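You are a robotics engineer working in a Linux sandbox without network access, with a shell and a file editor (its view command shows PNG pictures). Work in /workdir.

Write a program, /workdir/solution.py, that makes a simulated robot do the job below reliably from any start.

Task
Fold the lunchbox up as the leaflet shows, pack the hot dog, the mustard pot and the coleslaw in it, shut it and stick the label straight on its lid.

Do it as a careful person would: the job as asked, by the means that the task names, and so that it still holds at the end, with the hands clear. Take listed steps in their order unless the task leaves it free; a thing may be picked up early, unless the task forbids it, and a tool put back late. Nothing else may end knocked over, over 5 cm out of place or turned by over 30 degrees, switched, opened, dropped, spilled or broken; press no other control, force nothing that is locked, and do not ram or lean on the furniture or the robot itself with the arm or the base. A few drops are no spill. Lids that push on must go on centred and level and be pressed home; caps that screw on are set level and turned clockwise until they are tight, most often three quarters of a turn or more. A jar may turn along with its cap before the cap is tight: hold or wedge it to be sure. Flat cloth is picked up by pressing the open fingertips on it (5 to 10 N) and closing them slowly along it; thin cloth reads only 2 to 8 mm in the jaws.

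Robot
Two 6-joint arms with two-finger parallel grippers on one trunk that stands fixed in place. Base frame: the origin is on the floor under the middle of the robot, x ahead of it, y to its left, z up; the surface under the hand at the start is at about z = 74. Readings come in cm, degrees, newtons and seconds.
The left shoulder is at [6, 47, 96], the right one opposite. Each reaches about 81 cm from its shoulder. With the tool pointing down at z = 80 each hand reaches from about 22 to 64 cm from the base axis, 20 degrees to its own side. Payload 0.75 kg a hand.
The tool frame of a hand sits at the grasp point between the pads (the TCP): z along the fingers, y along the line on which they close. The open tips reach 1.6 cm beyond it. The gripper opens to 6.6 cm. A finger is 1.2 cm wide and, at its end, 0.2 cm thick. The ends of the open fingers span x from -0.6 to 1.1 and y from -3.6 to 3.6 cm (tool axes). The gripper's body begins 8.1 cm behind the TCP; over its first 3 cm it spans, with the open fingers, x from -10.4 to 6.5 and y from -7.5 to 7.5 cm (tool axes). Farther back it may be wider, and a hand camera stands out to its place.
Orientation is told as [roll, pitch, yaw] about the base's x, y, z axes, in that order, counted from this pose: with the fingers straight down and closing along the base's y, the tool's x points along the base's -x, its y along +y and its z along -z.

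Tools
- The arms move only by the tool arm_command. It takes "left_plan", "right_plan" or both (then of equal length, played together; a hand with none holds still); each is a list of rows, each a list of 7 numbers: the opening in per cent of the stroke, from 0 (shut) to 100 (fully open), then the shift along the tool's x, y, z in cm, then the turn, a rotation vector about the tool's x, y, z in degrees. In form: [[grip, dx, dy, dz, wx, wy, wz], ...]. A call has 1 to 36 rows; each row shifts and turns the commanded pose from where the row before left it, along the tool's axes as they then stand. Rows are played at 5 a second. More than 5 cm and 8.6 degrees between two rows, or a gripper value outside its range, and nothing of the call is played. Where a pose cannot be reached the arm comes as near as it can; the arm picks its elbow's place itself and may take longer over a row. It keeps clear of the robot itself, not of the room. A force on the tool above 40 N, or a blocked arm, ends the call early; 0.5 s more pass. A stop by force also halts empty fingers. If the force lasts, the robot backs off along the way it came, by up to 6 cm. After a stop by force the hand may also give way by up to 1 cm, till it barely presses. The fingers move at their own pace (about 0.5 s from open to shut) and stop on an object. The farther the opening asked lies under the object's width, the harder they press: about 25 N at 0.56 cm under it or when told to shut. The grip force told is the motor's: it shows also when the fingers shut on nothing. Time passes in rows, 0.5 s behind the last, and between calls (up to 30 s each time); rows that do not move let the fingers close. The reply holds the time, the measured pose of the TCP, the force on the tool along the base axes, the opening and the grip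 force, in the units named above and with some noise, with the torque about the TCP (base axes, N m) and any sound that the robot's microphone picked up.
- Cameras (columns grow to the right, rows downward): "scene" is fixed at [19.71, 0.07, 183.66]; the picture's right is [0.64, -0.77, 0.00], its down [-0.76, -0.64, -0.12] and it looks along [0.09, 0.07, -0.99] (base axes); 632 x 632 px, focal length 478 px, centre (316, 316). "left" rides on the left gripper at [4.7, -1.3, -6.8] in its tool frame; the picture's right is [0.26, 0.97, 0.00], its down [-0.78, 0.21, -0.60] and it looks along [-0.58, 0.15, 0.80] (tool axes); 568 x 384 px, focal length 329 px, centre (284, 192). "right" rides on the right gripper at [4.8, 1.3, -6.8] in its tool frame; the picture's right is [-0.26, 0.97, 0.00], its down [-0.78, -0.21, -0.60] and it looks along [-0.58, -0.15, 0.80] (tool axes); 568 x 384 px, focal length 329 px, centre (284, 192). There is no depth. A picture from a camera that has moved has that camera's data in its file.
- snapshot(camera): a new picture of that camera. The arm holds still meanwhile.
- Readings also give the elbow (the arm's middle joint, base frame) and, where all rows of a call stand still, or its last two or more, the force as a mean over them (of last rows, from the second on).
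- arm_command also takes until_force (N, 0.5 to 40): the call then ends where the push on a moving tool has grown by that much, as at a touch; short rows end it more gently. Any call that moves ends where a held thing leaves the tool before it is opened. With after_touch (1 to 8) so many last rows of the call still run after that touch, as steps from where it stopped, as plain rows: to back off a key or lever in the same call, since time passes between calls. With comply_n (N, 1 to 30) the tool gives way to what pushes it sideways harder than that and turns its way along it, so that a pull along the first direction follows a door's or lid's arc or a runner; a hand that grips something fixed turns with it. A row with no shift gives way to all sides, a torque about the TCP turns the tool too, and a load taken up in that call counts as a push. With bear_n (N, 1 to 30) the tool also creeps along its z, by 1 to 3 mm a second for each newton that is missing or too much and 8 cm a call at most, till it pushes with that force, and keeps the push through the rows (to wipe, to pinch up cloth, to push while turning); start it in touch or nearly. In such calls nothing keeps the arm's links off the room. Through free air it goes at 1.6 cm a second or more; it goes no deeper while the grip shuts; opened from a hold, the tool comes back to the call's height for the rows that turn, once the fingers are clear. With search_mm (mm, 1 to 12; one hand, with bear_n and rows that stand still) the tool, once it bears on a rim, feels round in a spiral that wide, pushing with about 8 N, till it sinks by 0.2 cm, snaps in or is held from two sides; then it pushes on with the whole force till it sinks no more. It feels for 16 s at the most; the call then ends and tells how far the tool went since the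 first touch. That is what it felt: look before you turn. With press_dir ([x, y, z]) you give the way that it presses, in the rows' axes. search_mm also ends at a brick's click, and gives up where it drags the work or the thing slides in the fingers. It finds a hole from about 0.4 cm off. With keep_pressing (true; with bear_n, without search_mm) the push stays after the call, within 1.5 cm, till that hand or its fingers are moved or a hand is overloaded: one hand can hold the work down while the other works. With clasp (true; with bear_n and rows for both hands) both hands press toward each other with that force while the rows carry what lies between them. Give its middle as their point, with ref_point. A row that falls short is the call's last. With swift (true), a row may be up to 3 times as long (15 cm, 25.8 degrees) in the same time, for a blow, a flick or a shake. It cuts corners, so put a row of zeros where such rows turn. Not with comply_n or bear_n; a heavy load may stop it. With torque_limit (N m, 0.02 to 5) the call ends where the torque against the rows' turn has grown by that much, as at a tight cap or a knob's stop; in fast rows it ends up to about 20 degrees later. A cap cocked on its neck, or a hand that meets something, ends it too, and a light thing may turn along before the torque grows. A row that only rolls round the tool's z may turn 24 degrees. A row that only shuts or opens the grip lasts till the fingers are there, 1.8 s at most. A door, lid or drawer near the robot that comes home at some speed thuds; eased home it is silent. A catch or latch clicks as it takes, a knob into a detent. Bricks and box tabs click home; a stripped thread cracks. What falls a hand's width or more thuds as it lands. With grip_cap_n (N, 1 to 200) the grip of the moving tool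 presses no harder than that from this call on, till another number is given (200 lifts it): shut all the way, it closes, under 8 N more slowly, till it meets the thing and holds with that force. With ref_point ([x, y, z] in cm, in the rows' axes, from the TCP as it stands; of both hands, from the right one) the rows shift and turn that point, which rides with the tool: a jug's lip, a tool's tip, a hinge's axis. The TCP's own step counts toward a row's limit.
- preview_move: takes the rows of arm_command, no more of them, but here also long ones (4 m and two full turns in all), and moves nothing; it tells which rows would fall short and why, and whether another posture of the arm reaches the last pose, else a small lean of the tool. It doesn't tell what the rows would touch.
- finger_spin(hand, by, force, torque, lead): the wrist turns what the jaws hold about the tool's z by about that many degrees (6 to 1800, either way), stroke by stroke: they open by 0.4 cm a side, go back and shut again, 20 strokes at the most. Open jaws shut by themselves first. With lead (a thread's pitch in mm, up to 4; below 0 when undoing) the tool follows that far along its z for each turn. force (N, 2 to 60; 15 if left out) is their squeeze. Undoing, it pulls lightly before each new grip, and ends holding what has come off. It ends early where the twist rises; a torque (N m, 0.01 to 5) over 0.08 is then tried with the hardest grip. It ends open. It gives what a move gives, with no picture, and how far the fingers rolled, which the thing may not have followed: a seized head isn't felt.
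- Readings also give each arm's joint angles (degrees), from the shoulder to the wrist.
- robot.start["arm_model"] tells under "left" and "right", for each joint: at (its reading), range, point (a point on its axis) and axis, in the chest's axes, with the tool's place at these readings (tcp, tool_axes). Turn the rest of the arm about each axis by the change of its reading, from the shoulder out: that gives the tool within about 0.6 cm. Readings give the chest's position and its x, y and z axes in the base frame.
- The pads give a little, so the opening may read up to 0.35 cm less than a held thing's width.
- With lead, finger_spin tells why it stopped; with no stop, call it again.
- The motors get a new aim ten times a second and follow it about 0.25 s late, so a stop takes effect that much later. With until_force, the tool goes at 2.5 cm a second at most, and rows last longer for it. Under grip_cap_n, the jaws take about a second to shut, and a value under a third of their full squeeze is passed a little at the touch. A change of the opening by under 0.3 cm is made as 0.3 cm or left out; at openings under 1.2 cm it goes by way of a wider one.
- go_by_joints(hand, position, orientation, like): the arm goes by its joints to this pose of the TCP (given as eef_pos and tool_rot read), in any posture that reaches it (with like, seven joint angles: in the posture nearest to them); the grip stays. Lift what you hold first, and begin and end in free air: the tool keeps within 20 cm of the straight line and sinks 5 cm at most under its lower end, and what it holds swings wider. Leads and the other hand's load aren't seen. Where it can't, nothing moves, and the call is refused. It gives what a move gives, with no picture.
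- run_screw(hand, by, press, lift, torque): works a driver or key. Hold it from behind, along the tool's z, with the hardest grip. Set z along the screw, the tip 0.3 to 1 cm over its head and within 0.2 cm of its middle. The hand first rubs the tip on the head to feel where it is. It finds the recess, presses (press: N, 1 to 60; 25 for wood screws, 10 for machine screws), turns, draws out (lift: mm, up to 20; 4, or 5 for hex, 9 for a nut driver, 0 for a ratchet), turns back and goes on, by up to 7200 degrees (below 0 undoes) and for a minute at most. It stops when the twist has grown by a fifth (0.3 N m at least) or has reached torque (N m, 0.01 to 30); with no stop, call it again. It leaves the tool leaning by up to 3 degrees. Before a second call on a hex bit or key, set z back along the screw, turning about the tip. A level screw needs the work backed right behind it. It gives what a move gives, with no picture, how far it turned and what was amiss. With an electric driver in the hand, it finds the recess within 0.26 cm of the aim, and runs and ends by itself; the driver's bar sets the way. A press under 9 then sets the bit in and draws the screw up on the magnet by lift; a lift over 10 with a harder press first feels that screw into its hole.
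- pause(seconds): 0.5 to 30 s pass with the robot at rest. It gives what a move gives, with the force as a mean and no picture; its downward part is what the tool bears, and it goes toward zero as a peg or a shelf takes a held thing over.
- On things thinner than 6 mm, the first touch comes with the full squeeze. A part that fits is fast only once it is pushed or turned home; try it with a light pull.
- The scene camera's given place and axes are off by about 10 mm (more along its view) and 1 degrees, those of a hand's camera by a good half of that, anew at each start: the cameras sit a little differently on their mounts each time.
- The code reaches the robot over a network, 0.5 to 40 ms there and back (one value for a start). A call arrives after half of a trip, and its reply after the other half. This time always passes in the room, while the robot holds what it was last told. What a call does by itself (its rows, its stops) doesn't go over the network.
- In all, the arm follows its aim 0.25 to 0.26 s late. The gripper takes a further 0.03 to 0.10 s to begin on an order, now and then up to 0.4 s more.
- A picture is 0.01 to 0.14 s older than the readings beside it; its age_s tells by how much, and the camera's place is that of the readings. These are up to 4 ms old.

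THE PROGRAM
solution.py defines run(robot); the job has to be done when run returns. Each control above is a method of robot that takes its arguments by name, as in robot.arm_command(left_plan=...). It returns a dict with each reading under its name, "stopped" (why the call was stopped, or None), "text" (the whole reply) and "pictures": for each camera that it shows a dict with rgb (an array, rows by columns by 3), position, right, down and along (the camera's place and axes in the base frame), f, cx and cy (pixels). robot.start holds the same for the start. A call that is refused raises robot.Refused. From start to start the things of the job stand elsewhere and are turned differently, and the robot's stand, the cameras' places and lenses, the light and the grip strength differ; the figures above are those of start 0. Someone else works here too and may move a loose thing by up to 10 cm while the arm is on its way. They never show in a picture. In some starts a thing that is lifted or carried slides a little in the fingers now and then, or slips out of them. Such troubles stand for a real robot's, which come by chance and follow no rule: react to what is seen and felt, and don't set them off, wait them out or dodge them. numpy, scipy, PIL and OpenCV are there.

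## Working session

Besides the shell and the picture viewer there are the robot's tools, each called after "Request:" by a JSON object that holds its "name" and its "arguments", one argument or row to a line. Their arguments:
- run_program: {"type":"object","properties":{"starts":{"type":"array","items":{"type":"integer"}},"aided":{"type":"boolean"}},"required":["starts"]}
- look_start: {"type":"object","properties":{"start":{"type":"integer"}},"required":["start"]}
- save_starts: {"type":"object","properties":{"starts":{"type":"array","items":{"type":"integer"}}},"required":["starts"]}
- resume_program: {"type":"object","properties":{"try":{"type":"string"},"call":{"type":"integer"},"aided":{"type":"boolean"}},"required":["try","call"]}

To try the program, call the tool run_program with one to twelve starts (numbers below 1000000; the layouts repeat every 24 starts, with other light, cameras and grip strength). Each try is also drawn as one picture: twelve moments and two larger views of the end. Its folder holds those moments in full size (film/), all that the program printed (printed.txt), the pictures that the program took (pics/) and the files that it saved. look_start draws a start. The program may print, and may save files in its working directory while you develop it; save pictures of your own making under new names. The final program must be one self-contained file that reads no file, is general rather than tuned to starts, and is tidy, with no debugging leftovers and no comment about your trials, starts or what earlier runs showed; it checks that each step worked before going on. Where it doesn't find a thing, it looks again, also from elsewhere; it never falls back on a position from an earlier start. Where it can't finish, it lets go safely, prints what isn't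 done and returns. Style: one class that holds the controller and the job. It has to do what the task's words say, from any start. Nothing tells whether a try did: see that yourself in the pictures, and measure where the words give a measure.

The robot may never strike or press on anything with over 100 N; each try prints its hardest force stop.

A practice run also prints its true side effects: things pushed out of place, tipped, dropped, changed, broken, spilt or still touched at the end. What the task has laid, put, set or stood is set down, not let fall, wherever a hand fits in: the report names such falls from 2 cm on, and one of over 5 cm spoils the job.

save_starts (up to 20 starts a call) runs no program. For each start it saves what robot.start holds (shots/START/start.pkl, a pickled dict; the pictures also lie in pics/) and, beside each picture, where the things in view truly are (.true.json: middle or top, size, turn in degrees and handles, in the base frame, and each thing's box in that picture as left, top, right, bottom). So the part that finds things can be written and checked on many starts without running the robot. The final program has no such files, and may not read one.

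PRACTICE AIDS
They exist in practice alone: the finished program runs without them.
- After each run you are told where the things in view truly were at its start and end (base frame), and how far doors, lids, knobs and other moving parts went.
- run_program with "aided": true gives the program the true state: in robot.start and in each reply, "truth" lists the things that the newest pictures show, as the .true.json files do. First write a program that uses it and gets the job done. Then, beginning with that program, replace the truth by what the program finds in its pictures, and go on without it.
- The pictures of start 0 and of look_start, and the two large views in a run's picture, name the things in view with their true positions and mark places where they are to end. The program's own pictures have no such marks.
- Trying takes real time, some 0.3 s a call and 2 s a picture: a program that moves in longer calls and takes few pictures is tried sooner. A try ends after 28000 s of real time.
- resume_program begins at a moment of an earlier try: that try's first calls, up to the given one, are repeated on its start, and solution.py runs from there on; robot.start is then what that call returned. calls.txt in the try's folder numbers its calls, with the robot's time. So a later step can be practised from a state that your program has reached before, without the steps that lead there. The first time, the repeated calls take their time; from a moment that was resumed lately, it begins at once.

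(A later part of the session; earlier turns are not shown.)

```bash
cd /workdir; cat src/p4.py
```

```text
    # ---- Poses at the box

    def spot(self, x, y, z=0.0):
        return to_world(self.box, [x, y, z])

    def toward(self, x, y, z=0.0):
        return rot_z(self.box[2]) @ [x, y, z]

    def facing(self, azimuth, tilt, roll=0):
        return aim(self.box[2] + azimuth, tilt, roll)

    def inward(self, hand, x, y, z, tilt=0, turn=0, roll=90, lean=0, gap=0.0, place=None):
        """A hand that points at the box from its own side; y counts outward to that side."""
        place, side = self.box if place is None else place, SIDE[hand]
        R = rot_z(place[2]) @ rot_y(lean) @ aim(-side * (90 + turn), tilt, -side * roll)
        return pose_at(to_world(place, [x, side * y, z]), R, gap)

    def pin(self, hand, pose, force):
        """Hold the card down with the shut fingertips."""
        self.travel({hand: raised(pose, 1.5)})
        self.go(hand, pose, pressed(pose, force))

    def dragging(self, hand, pose, force):
        """The next pose of fingertips that draw the card along, at the height where they feel it."""
        step = (pose.p - self.goal[hand].p) * [1, 1, 0]
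        return shifted(pose, (self.measured(hand).p - pose.p) * UP, push=4 * step / (norm(step) + .05) - force * UP)

    def pinch(self, hand, what):
        if not .1 < self.grip(hand, 0) < .7:
            raise RuntimeError(f'the fingers did not get hold of the {what}')

    def feeder_edge(self):
        """How far to the left the label's feeder reaches."""
        return to_world(self.label, lattice((-3.3, 8.6), (6,), (0,)))[:, 1].max()

    # ---- Handling food

    def food_grips(self, name, tilts, leans=(0,), offsets=(0,)):
        """Open poses around a piece of food, each with its slant and its clearance."""
        others, yaws = self.surroundings(name, 'table'), range(0, 360, 180 if name == 'hot dog' else 15)
        for yaw, tilt, lean, offset in itertools.product(yaws, tilts, leans, offsets):
            R = aim(self.food[name][2] + yaw, tilt) @ rot_x(lean)
            pose = pose_at(to_world(self.food[name], [offset, 0, 1 + .02 * abs(lean)]) + R[:, 2] * [1, 1, 0], R, STROKE)
            room = min(self.room('left', raised(pose, z), others) for z in (0, 8))
            if room > .3:
                yield pose, abs(tilt) + abs(lean), min(room, 1.2 + .2 * room)

    def best_grip(self, name, *choices):
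        grips = [(room - .02 * slant - self.strain('left', pose), pose)
                 for pose, slant, room in self.food_grips(name, *choices)]
        if not grips:
            raise RuntimeError(f'there is no room to take the {name}')
        return max(grips, key=lambda grip: grip[0])[1]

    def can_pack(self, name):
        return any(self.food_grips(name, PACKING[name][3:]))

    def pick(self, name, plan):
        """Let `plan` choose the grip, come down watching the food, and take hold of it. Gives the grip."""
        def seen():
            return self.find_food([self.look('left')], name, self.food[name], 3, 18)

        def stays(height, along, across):
            self.go('left', raised(grip, height), speed=8, grip_cap_n=200)
            now, leeway = seen(), [along if name == 'hot dog' else across, across, 1]
            return now is not None and norm(to_local(self.food[name], to_world(now, ZERO)) / leeway) < 1

        self.travel({'left': self.lookout('left', to_world(self.food[name], 3 * UP), -20, 8, 17)})
        for looks in (3, 3, 2, 1, 1):
            place = seen()
            if place is None:
                self.seek_food(*self.food)
            else:
                self.food[name] = place
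            grip = plan()
            self.travel({'left': raised(grip, 7)})
            if all(itertools.starmap(stays, ((7, .9, .7), (3.4, 2, 1), (0, 4.5, 1.2))[:looks])):
                break
            self.go('left', raised(grip, 7))
        else:
            raise RuntimeError(f'the {name} does not stay in one place')
        self.go('left', shifted(grip, gap=0), dwell=6, grip_cap_n=5)
        self.carried = 'left', grip
        return grip

    def carry(self, name, *way, speed=9):
        self.go('left', *(shifted(pose, gap=0) for pose in way), speed=speed)
        if abs(self.measured('left').gap - FOOD[name][1] + .4) > 1:
            self.carried = None
            raise RuntimeError(f'the {name} is not in the fingers')

    def set_down(self, name, pose):
        self.carry(name, raised(pose, 1), raised(pose, -.1), speed=6)
        self.go('left', pose, dwell=3)
        self.carried = None

    def transfer(self, name, place):
        """The best grip and release pose for putting food in another place, or None."""
        origin, others, options = self.food[name], self.surroundings(name, 'table'), []
        for grip, slant, room in self.food_grips(name, TILTS):
            release = pose_at(to_world(place, to_local(origin, grip.p)), rot_z(place[2] - origin[2]) @ grip.R, STROKE)
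            room = min(room, *(self.room('left', raised(release, z), others) for z in (0, 8)))
            if room > .3:
                strain = max(self.strain('left', pose) for pose in (grip, release))
                options.append((room - .02 * slant - strain, grip, release))
        return max(options, key=lambda option: option[0])[1:] if options else None

    def next_transfer(self):
        """The first move toward the cheapest row of food beyond the working area, or None."""
        def apart(first, second):
            return not (first.moved or second.moved) or block_distance(first.block, block_rim(second.block)) > 2.8

        def spots(name):
            origin = self.food[name]
            yaw = 180 * round(origin[2] / 180)
            for place in [origin, *lattice(np.arange(26, 59, 2), (46, 49), (yaw,))]:
                block, moved = food_block(name, place), place is not origin
                swept = self.clearance(block_rim(block) * [1, 1, 0] + TABLE * UP, path) < 1.5
                cost = 5 + .1 * norm((place - origin)[:2]) if moved else 60 * (not self.can_pack(name))
                cost += 100 * swept + 30 * self.in_the_way(name, place)
                if not moved or not swept and block_rim(block)[:, 0].min() > 21:
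                    yield SimpleNamespace(name=name, place=place, block=block, moved=moved, cost=cost, possible=True)

        path = [block for place in np.linspace(self.box, BLANK_PLACE, 3) for block in self.card_blocks(place)]
        choices = [list(spots(name)) for name in self.food]
        for row in sorted(itertools.product(*choices), key=lambda row: sum(spot.cost for spot in row)):
            if not any(spot.moved for spot in row):
                break
            if all(spot.possible for spot in row) and all(itertools.starmap(apart, itertools.combinations(row, 2))):
                for spot in row:
                    if spot.moved and all(apart(spot, now) for now, *_ in choices if now.name != spot.name):
                        spot.possible = self.transfer(spot.name, spot.place)
                        if spot.possible:
                            return spot.name, spot.place
        return None

    @staticmethod
    def in_the_way(name, place):
        return block_rim(food_block(name, place))[:, 1].min() < 40.5

    def put_aside(self, name, place):
        def plan():
            choice[:] = self.transfer(name, place) or ()
            if not choice:
                raise RuntimeError(f'there is no room to put the {name} aside')
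            return choice[0]

        choice = []
        self.pick(name, plan)
        grip, release = choice
        self.carry(name, raised(grip, 1.2))
        self.carry(name, raised(grip, 4.4), raised(release, 4.4))
        self.set_down(name, release)
        self.food[name] = place
        self.go('left', raised(release, 7), grip_cap_n=200)
        now = self.find_food([self.look('left')], name, place, 3, 18)
        if now is None or norm(now[:2] - place[:2]) > 1:
            self.seek_food(*self.food)

    def cornered(self, name):
        near = block_distance(FURNITURE['stand'], block_rim(food_block(name, self.food[name]))) < 4
        return near and not self.can_pack(name)

    def draw_out(self, name):
        """Draw food away from the stand, in a grip that need not be good enough to lift it."""
        offsets = (0, -5, 5) if name == 'hot dog' else (0,)
        grip = self.pick(name, partial(self.best_grip, name, TILTS, (0, -10, 10, -20, 20), offsets))
        self.carried, release = None, shifted(grip, [4.5, 2, 0])
        self.go('left', shifted(release, gap=0), release, speed=3, dwell=3)
        self.go('left', raised(release, 7), grip_cap_n=200)
        self.seek_food(*self.food)

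    def sort_food(self, *names):
        """Move the food until all of it is out of the way and easy to take."""
        self.seek_food(*names)
        for name in filter(self.cornered, 2 * names):
            self.draw_out(name)
        for move in itertools.islice(iter(self.next_transfer, None), 4):
            self.put_aside(*move)

    # ---- Making room

    def lay_out(self):
        """Put the food aside and slide the blank square in front of the robot."""
        if self.label is None:
            self.seek_label()
        for _ in range(4):
            self.sort_food(*FOOD)
            self.place_scene_camera(self.survey(target=(8, 0, 0))[-1])
            if not (abs(self.box - BLANK_PLACE) < [.8, 1.2, 3]).all():
                self.slide_blank()
            elif not any(self.in_the_way(*food) for food in self.food.items()):
                return self.done.add('laid out')

    def slide_blank(self):
        """Draw the blank to its place under the fingertips of both hands."""
        def stroke(hand, x, y, tilt, roll):
            R = aim(-65 * SIDE[hand], tilt, -SIDE[hand] * roll)
            return [pose_at(to_world(place, [x, SIDE[hand] * y, .2]), R) for place in places]

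        def merit(hand, option):
            room = min(self.room(hand, raised(pose, z), blocks) for pose in stroke(hand, *option)[::2] for z in (0, 4))
            return min(room, 2.5) - .03 * abs(option[1] - 13) - .02 * abs(option[0]) - .02 * option[2]

        places, blocks = np.linspace(self.box, BLANK_PLACE, 7), self.surroundings('table')
        spots = (0, 12.5), (4, 12.5), (4, 15), (4, 20), (-3, 20), (4, 6), (10, 8), (16, 7)
        options = [(*spot, tilt, roll) for spot in spots for tilt in (10, 22, 34) for roll in (60, 110)]
        ways = {hand: stroke(hand, *max(options, key=partial(merit, hand))) for hand in HANDS}
        self.travel({hand: raised(way[0], 2) for hand, way in ways.items()})
        self.move({hand: way[:1] for hand, way in ways.items()}, speed=5)
        for leg in range(len(places)):
            self.move({hand: [self.dragging(hand, way[leg], 9)] for hand, way in ways.items()}, speed=5)
        self.box = BLANK_PLACE
        self.move({hand: [raised(way[-1], 4)] for hand, way in ways.items()})

    # ---- Front and back walls

    def pry(self, hand, hinge, azimuth, length, R, start, end, force):
        """Catch a panel's free edge with one fingertip and lift it about its hinge."""
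        def at(radius, z, gap=3.8, push=0.0):
            return pose_at(self.spot(*hinge, z) - radius * inward, R, gap, finger, push * inward)

        inward = self.toward(cos(azimuth), sin(azimuth))
        finger = -np.sign(R[:, 1] @ inward)
        radius, z = length * cos(start) + .8, max(-.2, length * sin(start) - 1.5)
        self.travel({hand: at(radius, z + 3.5, STROKE)})
        self.go(hand, at(radius, z + 1, STROKE), at(radius, z, STROKE), speed=8)
        z = max(z, z + self.measured(hand).p[2] - self.goal[hand].p[2] + .15)
        arc = [at(length * cos(angle) - .2, z + length * (sin(angle) - sin(start)),
                  push=force * np.interp(angle, [20, 60], [1, .2])) for angle in np.linspace(start, end, 6)]
        self.go(hand, *[shifted(self.goal[hand], gap=3.8)] * 3, *arc, speed=5)

    def at_wing(self, back, wing=0.0, depth=1.3, gap=0.0, floor=0.0, place=None):
        """The left hand on the left wing, which serves as a handle for the lid and the back wall."""
        place = self.box if place is None else place
        R, shift = panel_frames({'floor': floor, 'back': back, 'left wing': wing})['left wing']
        point = R @ [20 + .21 * depth, 9.2 + depth, -.25 * (gap > 0)] + shift
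        return pose_at(to_world(place, point), rot_z(place[2]) @ R @ aim(-102, 90, 90), gap, -1 * (gap > 0))

    def on_side(self, place=None):
        """The right hand on the flat right side, clear of the lid's swing and of the feeder."""
        place = self.box if place is None else place
        tilt = np.interp(place[1] - self.feeder_edge(), [24, 28], [32, 45])
        return self.inward('right', -3, 12, .35, tilt, -10, 68, place=place)

    def lift_wing(self):
        """Pry the left wing off the table, far enough for a finger to get under it."""
        self.pin('right', self.inward('right', 20, 5, .3, 28, -15, 72), 20)
        for _ in range(5):
            angle = max(self.angles['left wing'], 0)
            self.pry('left', (20, 9.2), -90, 5.35, self.facing(-90, 7, -90), angle, 45 + .8 * angle, 7)
            self.go('left', shifted(self.goal['left'], self.toward(0, 2.2, .5), STROKE), speed=8)
            self.go('left', shifted(self.goal['left'], self.toward(-7, 0, 1)), dwell=1)
            self.glance('left', {'left wing': (-1, 60)})
            if self.angles['left wing'] > 15:
                return self.go('right', raised(self.goal['right'], 0), pressed(self.goal['right'], 12))
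        raise RuntimeError('the wing does not come off the table')

    def take_wing(self):
        def under(y, z):
            return pose_at(to_world(self.box, R @ [21, y, z] + shift), self.at_wing(back, bend).R, 4, -1)

        back = max(0, self.angles['back'])
        if back < 8 and self.angles['left wing'] < 15:
            self.lift_wing()
        else:
            self.pin('right', self.on_side(), 15)
        bend = max(self.angles['left wing'], np.interp(back, [0, 50, 90], [40, 15, 0]))
        low = ramp(back, 2, 10) * (5.4 * sin(min(self.angles['left wing'], 0)) - 1) - .6 * ramp(back, 20, 50)
        R, shift = panel_frames({'back': back})['lid']
        self.travel({'left': under(16.5, 4 + 5 * low)})
        self.go('left', under(15.5, low), under(13.2, low), self.at_wing(back, bend, 3.8, 4),
                self.at_wing(back, bend, gap=3), self.at_wing(back, bend, gap=1.3), self.at_wing(back, bend), speed=5)
        self.pinch('left', 'wing')
        return back

    def fold_back(self):
        """Stand the back wall up and set its crease, and break the front wall's crease."""
        needs_setting, needs_breaking = self.angles['back'] < 68, self.angles['front'] < 12
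        back = self.take_wing()
        self.unsure.update({'back': (-1, 120), 'left wing': (-30, 60), 'right wing': (-45, 30)})
        pin, place = self.on_side(), np.array([41, max(7, self.feeder_edge() + 28), -3])
        self.go('right', raised(self.goal['right'], 0), raised(self.goal['right'], 1.5), raised(pin, 1.5), pin,
                pressed(pin, 15))
        rest = np.clip(back, 50, 90)
        self.go('left', *(self.at_wing(angle, np.interp(angle, [0, 50, 90], [40, 15, 0]))
                          for angle in np.linspace(back, 90, 10)[1:]), *map(self.at_wing, np.linspace(90, rest, 4)[1:]))
        for step in np.linspace(self.box, place, 6):
            self.move({'left': [self.at_wing(rest, place=step)],
                       'right': [self.dragging('right', self.on_side(step), 13)]}, speed=6)
        self.box = place
        self.angles.update({'back': rest, 'left wing': 3})
        self.glance('right')
        if needs_setting:
            self.set_back_crease()
        else:
            self.go('left', *(self.at_wing(angle, -3) for angle in np.linspace(rest, 90, 3)))
            self.go('right', *(raised(self.goal['right'], z) for z in (0, 7)),
                    self.inward('right', -3, 19, 12, 45, -10))
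        self.angles.update({'back': 88, 'left wing': 0})
        for hand in HANDS:
            self.expect(f'{hand} back ear', -20, -60, 20)
        self.grip('right', STROKE)
        self.glance('right')
        if needs_breaking:
            self.break_front_crease(place)
        self.go('left', shifted(self.at_wing(90), gap=5), shifted(self.at_wing(90, depth=9), gap=5), speed=8)
        self.survey()

    def set_back_crease(self):
        """Card keeps about six tenths of a fold, so lay the wall far over and hold it there."""
        def behind(angle, y, off):
            return self.inward('right', 6.4 + 5 * cos(angle) + off * sin(angle), y,
                               .15 + 5 * sin(angle) - off * cos(angle), 45, 25, 110)

        pin = self.goal['right']
        self.move({'left': [self.at_wing(angle) for angle in range(60, 111, 10)], 'right': [pressed(pin, 16)]})
        self.go('right', raised(pin, 0), raised(pin, 7))
        self.move({'left': [self.at_wing(angle, -3) for angle in (125, 140)],
                   'right': [self.inward('right', -3, 18.5, 9, 40, -10), behind(140, 18, 6), behind(140, 6, 3),
                             behind(140, 6, .4)]})
        self.move({'left': [self.at_wing(154, -6)], 'right': [pressed(behind(152, 6, .4), 15)]}, speed=3)
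        self.call('pause', seconds=20)
        self.go('right', behind(149, 6, 3), behind(140, 18, 7), self.inward('right', -3, 19, 12, 45, -10))
        self.go('left', *(self.at_wing(angle, -3) for angle in range(140, 89, -10)))

    def break_front_crease(self, place):
        """Hold the front wall flat on the table and tip the rest of the blank up over it."""
        pin = self.inward('right', -8.5, 0, .25, 16, -45, 110)
        self.pin('right', pin, 18)
        self.expect('front', 22, -1, 60)
        self.go('left', *(self.at_wing(92 - angle / 4, -3, floor=angle) for angle in (10, 20, 30, 40, 52)),
                speed=8, dwell=5)
        self.go('left', self.at_wing(86, -3, floor=28))
        self.go('right', pin, shifted(pin, [0, -3, 5]))
        self.box = place
        self.go('left', self.at_wing(90, 3, floor=14), self.at_wing(90, 3), speed=8)

    def fold_front(self):
        """Lift the front wall with a fingertip, lay it far over and hold it there."""
        def arc(angle, force=0):
            point = self.spot(-6.4 - 5 * cos(angle) - .2 * sin(angle), -5, .15 + 5 * sin(angle) - .2 * cos(angle))
            R = self.facing(0, np.interp(angle, [75, 140], [10, 25]), -90)
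            return pose_at(point, R, 3.8, -np.sign(R[:, 1] @ self.toward(1, 0)),
                           force * self.toward(sin(angle), 0, cos(angle)))

        self.pin('right', self.inward('right', 2, 11.3, .35, 42, -10, 70), 22)
        start = self.angles['front']
        if start < 50:
            self.pry('left', (-6.4, -5), 0, 6.3, self.facing(0, 10, -90), start, 60, 6)
        else:
            self.travel({'left': raised(arc(start - 20), 4)})
            self.go('left', arc(start - 20))
        self.expect('front', 88, 10, 130)
        for hand in HANDS:
            self.expect(f'{hand} front ear', -15, -50, 20)
        self.go('left', *(arc(angle, 4) for angle in range(75, 136, 15)), arc(149, 9), speed=5)
        self.call('pause', seconds=9)
        self.go('left', *map(arc, (130, 110, 95, 75)), raised(arc(75), 4), speed=6)
        self.go('right', raised(self.goal['right'], 0), raised(self.goal['right'], 1.5))
        self.survey()

    # ---- Holding the box by its front wall

    def holds(self, hand):
        return self.hold is not None and self.hold.hand == hand

    def handle(self, lift=0.0, gap=0.0):
        hand, place = self.hold.hand, self.hold.place
        if 'right side' in self.done:
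            return self.inward(hand, -6.4, 5.3, 5.1 + lift, 44, roll=0, gap=gap, place=place)
        return self.inward(hand, -6.4, 4, 4 + lift, 25, roll=0, gap=gap, place=place)

    def hold_box(self, hand, place):
        """Take the box by its front wall, put it in place, and let the other hand see where it stands."""
        if not self.holds(hand):
            if self.hold:
                self.shift_box(np.minimum(place, [np.inf, 12, np.inf]))
                self.release_box()
                self.survey()
            lean = 5 * cos(self.angles['front'])
            self.hold = SimpleNamespace(hand=hand, place=self.box)
            self.travel({hand: shifted(self.handle(5, 5), self.toward(-lean, 0))})
            self.go(hand, shifted(self.handle(1, 5), self.toward(-lean, 0)), self.handle(0, 5), speed=8)
            self.pinch(hand, 'front wall')
            self.angles['front'] = 90
        self.shift_box(place)
        self.survey()
        if (abs(self.box - place) > [1, 1, 3]).any():
            self.shift_box(place)
            self.survey()

    def shift_box(self, place):
        hand, lifted = self.hold.hand, self.handle(1.5)
        if (abs(self.box - place) > [.5, .5, 1.5]).any():
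            self.hold.place, self.box = self.hold.place + place - self.box, np.array(place, float)
            self.go(hand, lifted, self.handle(1.5), self.handle(), speed=6)

    def release_box(self):
        if self.hold:
            hand, way = self.hold.hand, [self.handle(), *[self.handle(0, 4)] * 3, self.handle(6, 4)]
            self.hold = None
            self.go(hand, *way)

    # ---- Ears and side walls

    def side_place(self, hand, elbow_room):
        """Where the box has to stand for a hand to work low at its side."""
        if hand == 'left':
            return np.array([39, max(4, self.feeder_edge() + 25.5), 0])
        return np.array([38, np.clip(self.feeder_edge() + elbow_room, 10, 21), 0])

    def fold_ears(self, hand):
        def at(wall, angle, force=0):
            lean = 90 if wall == 'front' else np.interp(angle, [30, 140], [90, 86])
            lean = self.angles[wall] - 4 if angle < -30 else lean
            R, shift = panel_frames({wall: lean, f'left {wall} ear': angle})[f'left {wall} ear']
            x, tilt, turn = (8.7, 55, np.interp(angle, [-50, 40], [0, -20])) if wall == 'back' else (-9.6, 52, -10)
            pose = self.inward(hand, *(R @ [x, 14.4, -.5] + shift), tilt, turn)
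            return shifted(pose, push=force * self.toward(*(R[:, 2] * [1, SIDE[hand], 0])))

        self.doubt(f'{hand} front ear', f'{hand} back ear')
        self.hold_box(OTHER[hand], self.side_place(hand, 35))
        self.go(OTHER[hand], pressed(self.handle(), 15))
        for wall, force in (('back', 7.5), ('front', 5)):
            ear = f'{hand} {wall} ear'
            if self.angles[ear] < 70:
                first = self.angles[ear] - 25
                self.travel({hand: shifted(at(wall, first), self.toward(0, 4 * SIDE[hand]))})
                self.expect(ear, 84, -30, 130)
                self.go(hand, at(wall, first))
                self.go(hand, *(at(wall, angle, np.interp(angle, [0, 30, 80, 150], [5, force, force, 0]))
                                for angle in np.linspace(first, 150, 13)[1:]), speed=5, dwell=12)
                self.go(hand, *(at(wall, angle) for angle in (120, 90, 60)), self.inward(hand, 0, 18.5, 4, 52, -10),
                        speed=10)
        self.doubt('back', f'{hand} wing')
        self.survey()

    def at_side(self, hand, y, z, tilt, gap, finger):
        """The outer (1) or the inner (-1) fingertip at a point across the side wall."""
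        pose = self.inward(hand, -1, y, z, tilt, lean=np.interp(tilt, [25, 50], [-18, 0]))
        return pose_at(pose.p, pose.R, gap, SIDE[hand] * finger)

    def raise_side(self, hand):
        """Lift the box, lower its side onto a finger, and turn the side up with that finger."""
        def arc(angle, radius=10.6):
            return self.at_side(hand, 10.32 + radius * cos(angle) + .2 * sin(angle),
                                .15 + radius * sin(angle) - .2 * cos(angle), 50, STROKE, 1)

        self.go(OTHER[hand], self.handle(3.8), speed=6)
        self.travel({hand: self.at_side(hand, 26, 7, 45, STROKE, 1)})
        self.go(hand, self.at_side(hand, 26, 1, 45, STROKE, 1), self.at_side(hand, 21, 1, 48, STROKE, 1), speed=8)
        self.expect(f'{hand} outer', 43, -1, 90)
        self.move({OTHER[hand]: [self.handle(), pressed(self.handle(), 20)], hand: [arc(10)]}, speed=4)
        self.go(hand, *map(arc, range(20, 91, 10)), speed=8, dwell=8)
        self.go(hand, arc(70, 11), arc(45, 12), arc(40, 15.5))
        self.survey()
        if self.angles[f'{hand} outer'] < 25:
            raise RuntimeError('the side did not come up')

    def square_lid(self, hand):
        """Stand the lid up by its wing: the back ear has to lie low, and the wing out of the side's way."""
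        def at(back, wing, depth=1.3, gap=0.0):
            R, shift = panel_frames({'back': back, 'left wing': wing})['left wing']
            return self.inward(hand, *(R @ [19.5, 9.2 + depth, 0] + shift), 62, -min(wing, 10), 0, gap=gap)

        back, wing = self.angles['back'], self.angles[f'{hand} wing']
        outward = self.toward(0, 7 * SIDE[hand], 2)
        self.travel({hand: shifted(at(back, wing, 2.5, STROKE), outward)})
        self.go(hand, at(back, wing, 2.5, STROKE), at(back, min(wing, 10), gap=4), at(85, 0), speed=6)
        self.pinch(hand, 'wing')
        self.angles.update({'back': 87, f'{hand} wing': -5})
        self.doubt('back', f'{hand} wing')
        bends = [at(87, angle) for angle in np.linspace(-8, -8 - min(20, 1.5 * max(wing + 3, 0)), 4)]
        self.go(hand, *(pose for pose in bends if self.room(hand, pose, []) > 0), dwell=5)
        self.go(hand, at(87, -8), *[at(87, -8, gap=5)] * 3, shifted(at(87, -8, gap=5), outward), speed=8)

    def roll_side(self, hand):
        """Fold the side over the ears, setting the upper crease by itself, until the fingers are astride it."""
        def rising(angle):
            radius, gap, finger = (4.3, STROKE, 1) if curled else (10, 4.6, -1)
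            return self.at_side(hand, 10.32 + radius * cos(angle) + .2 * sin(angle),
                                .15 + radius * sin(angle) - .2 * cos(angle), 58, gap, finger)

        def over(angle):
            radius, gap = np.interp(angle, [15, 75], [3.7, 1.7]), np.interp(angle, [15, 75], [4.6, 3.5])
            return self.at_side(hand, 10.32 - radius * sin(angle) + .2 * cos(angle),
                                WALL + radius * cos(angle) + .2 * sin(angle), 58, gap, -1)

        def down(angle):
            radius, tilt = np.interp(angle, [30, 90], [3, 4.2]), np.interp(angle, [0, 30, 60], [35, 28, 10])
            y = 9.62 - radius * cos(angle) - .2 * sin(angle)
            return self.at_side(hand, y, WALL - radius * sin(angle) + .2 * cos(angle), tilt,
                                (10.55 - y) / cos(tilt) - .2, -1)

        curled = self.angles[f'{hand} top'] > 20
        first = 30 if curled else min(35, self.angles[f'{hand} outer'] - 8)
        self.travel({hand: shifted(rising(first), self.toward(0, 4.5 * SIDE[hand], 0 if curled else 2))})
        self.go(hand, rising(first))
        self.go(hand, *map(rising, np.linspace(first, 90, 6)[1:]), speed=8)
        if hand == 'right':
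            shift = np.array([0, 8 - self.box[1], 0])
            self.box, self.hold.place = self.box + shift, self.hold.place + shift
            self.go(OTHER[hand], raised(self.goal[OTHER[hand]], .3))
            self.move({hand: [rising(90)], OTHER[hand]: [self.handle(.3), pressed(self.handle(), 20)]}, speed=5)
        for part, angle in (('outer', 52), ('top', 45), ('inner', 60)):
            self.expect(f'{hand} {part}', angle, -1, 100)
        self.go(hand, *map(over, range(75 if curled else 15, 91, 15)), pressed(over(105), 8), speed=5, dwell=8)
        self.go(hand, *map(down, (15, 30, 45)), self.at_side(hand, 10.55, 2.4, 3, 3.3, 1), speed=4)

    def press_tabs(self, hand):
        """Squeeze the rolled side low down and draw its tabs into their slots."""
        def astride(z, gap=0.0, tilt=0):
            return shifted(self.at_side(hand, 10.55, z, tilt, max(gap, .9), 1), gap=gap)

        self.go(hand, astride(1.2, 3.3), speed=4)
        self.trim(hand)
        self.go(hand, astride(.9, 3.3), speed=4)
        self.go(hand, astride(1.1, tilt=5), speed=2, dwell=3)
        self.bias[hand] = np.zeros(6)
        for squeeze, push in ((8, 18), (14, 22), (5, 18), (20, 24)):
            self.go(hand, pressed(astride(.5), push), dwell=3, grip_cap_n=squeeze)
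            self.go(hand, *[astride(.9)] * 3, astride(1.1, 1.6), astride(1.3, 2.6), dwell=1, grip_cap_n=200)
            if self.clicks >= 2:
                break
            self.go(hand, astride(1.3), dwell=4)
        self.go(hand, raised(astride(.9), 8, 3), speed=8)

    def note_locked(self, hand):
        for part, angle in (('outer', 90), ('top', 82), ('inner', 97), ('front ear', 90), ('back ear', 90)):
            self.expect(f'{hand} {part}', angle, angle, angle)
        self.angles.update(front=90, back=89)

    def fold_side(self, hand):
        """Only a side whose tabs hold stays upright by itself."""
        outer = f'{hand} outer'
        self.doubt(f'{hand} wing', outer, by=50)
        self.hold_box(OTHER[hand], self.side_place(hand, 41))
        if self.angles[outer] < 75:
            if self.angles[outer] < 25:
                self.raise_side(hand)
            self.go(OTHER[hand], pressed(self.handle(), 20))
            self.square_lid(hand)
            self.clicks = 0
            try:
                self.roll_side(hand)
                self.press_tabs(hand)
            finally:
                if self.clicks:
                    self.note_locked(hand)
                    self.unsure[outer] = (40, 90)
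            self.survey()
        if self.angles[outer] > 70:
            self.note_locked(hand)
            self.done.add(f'{hand} side')
```

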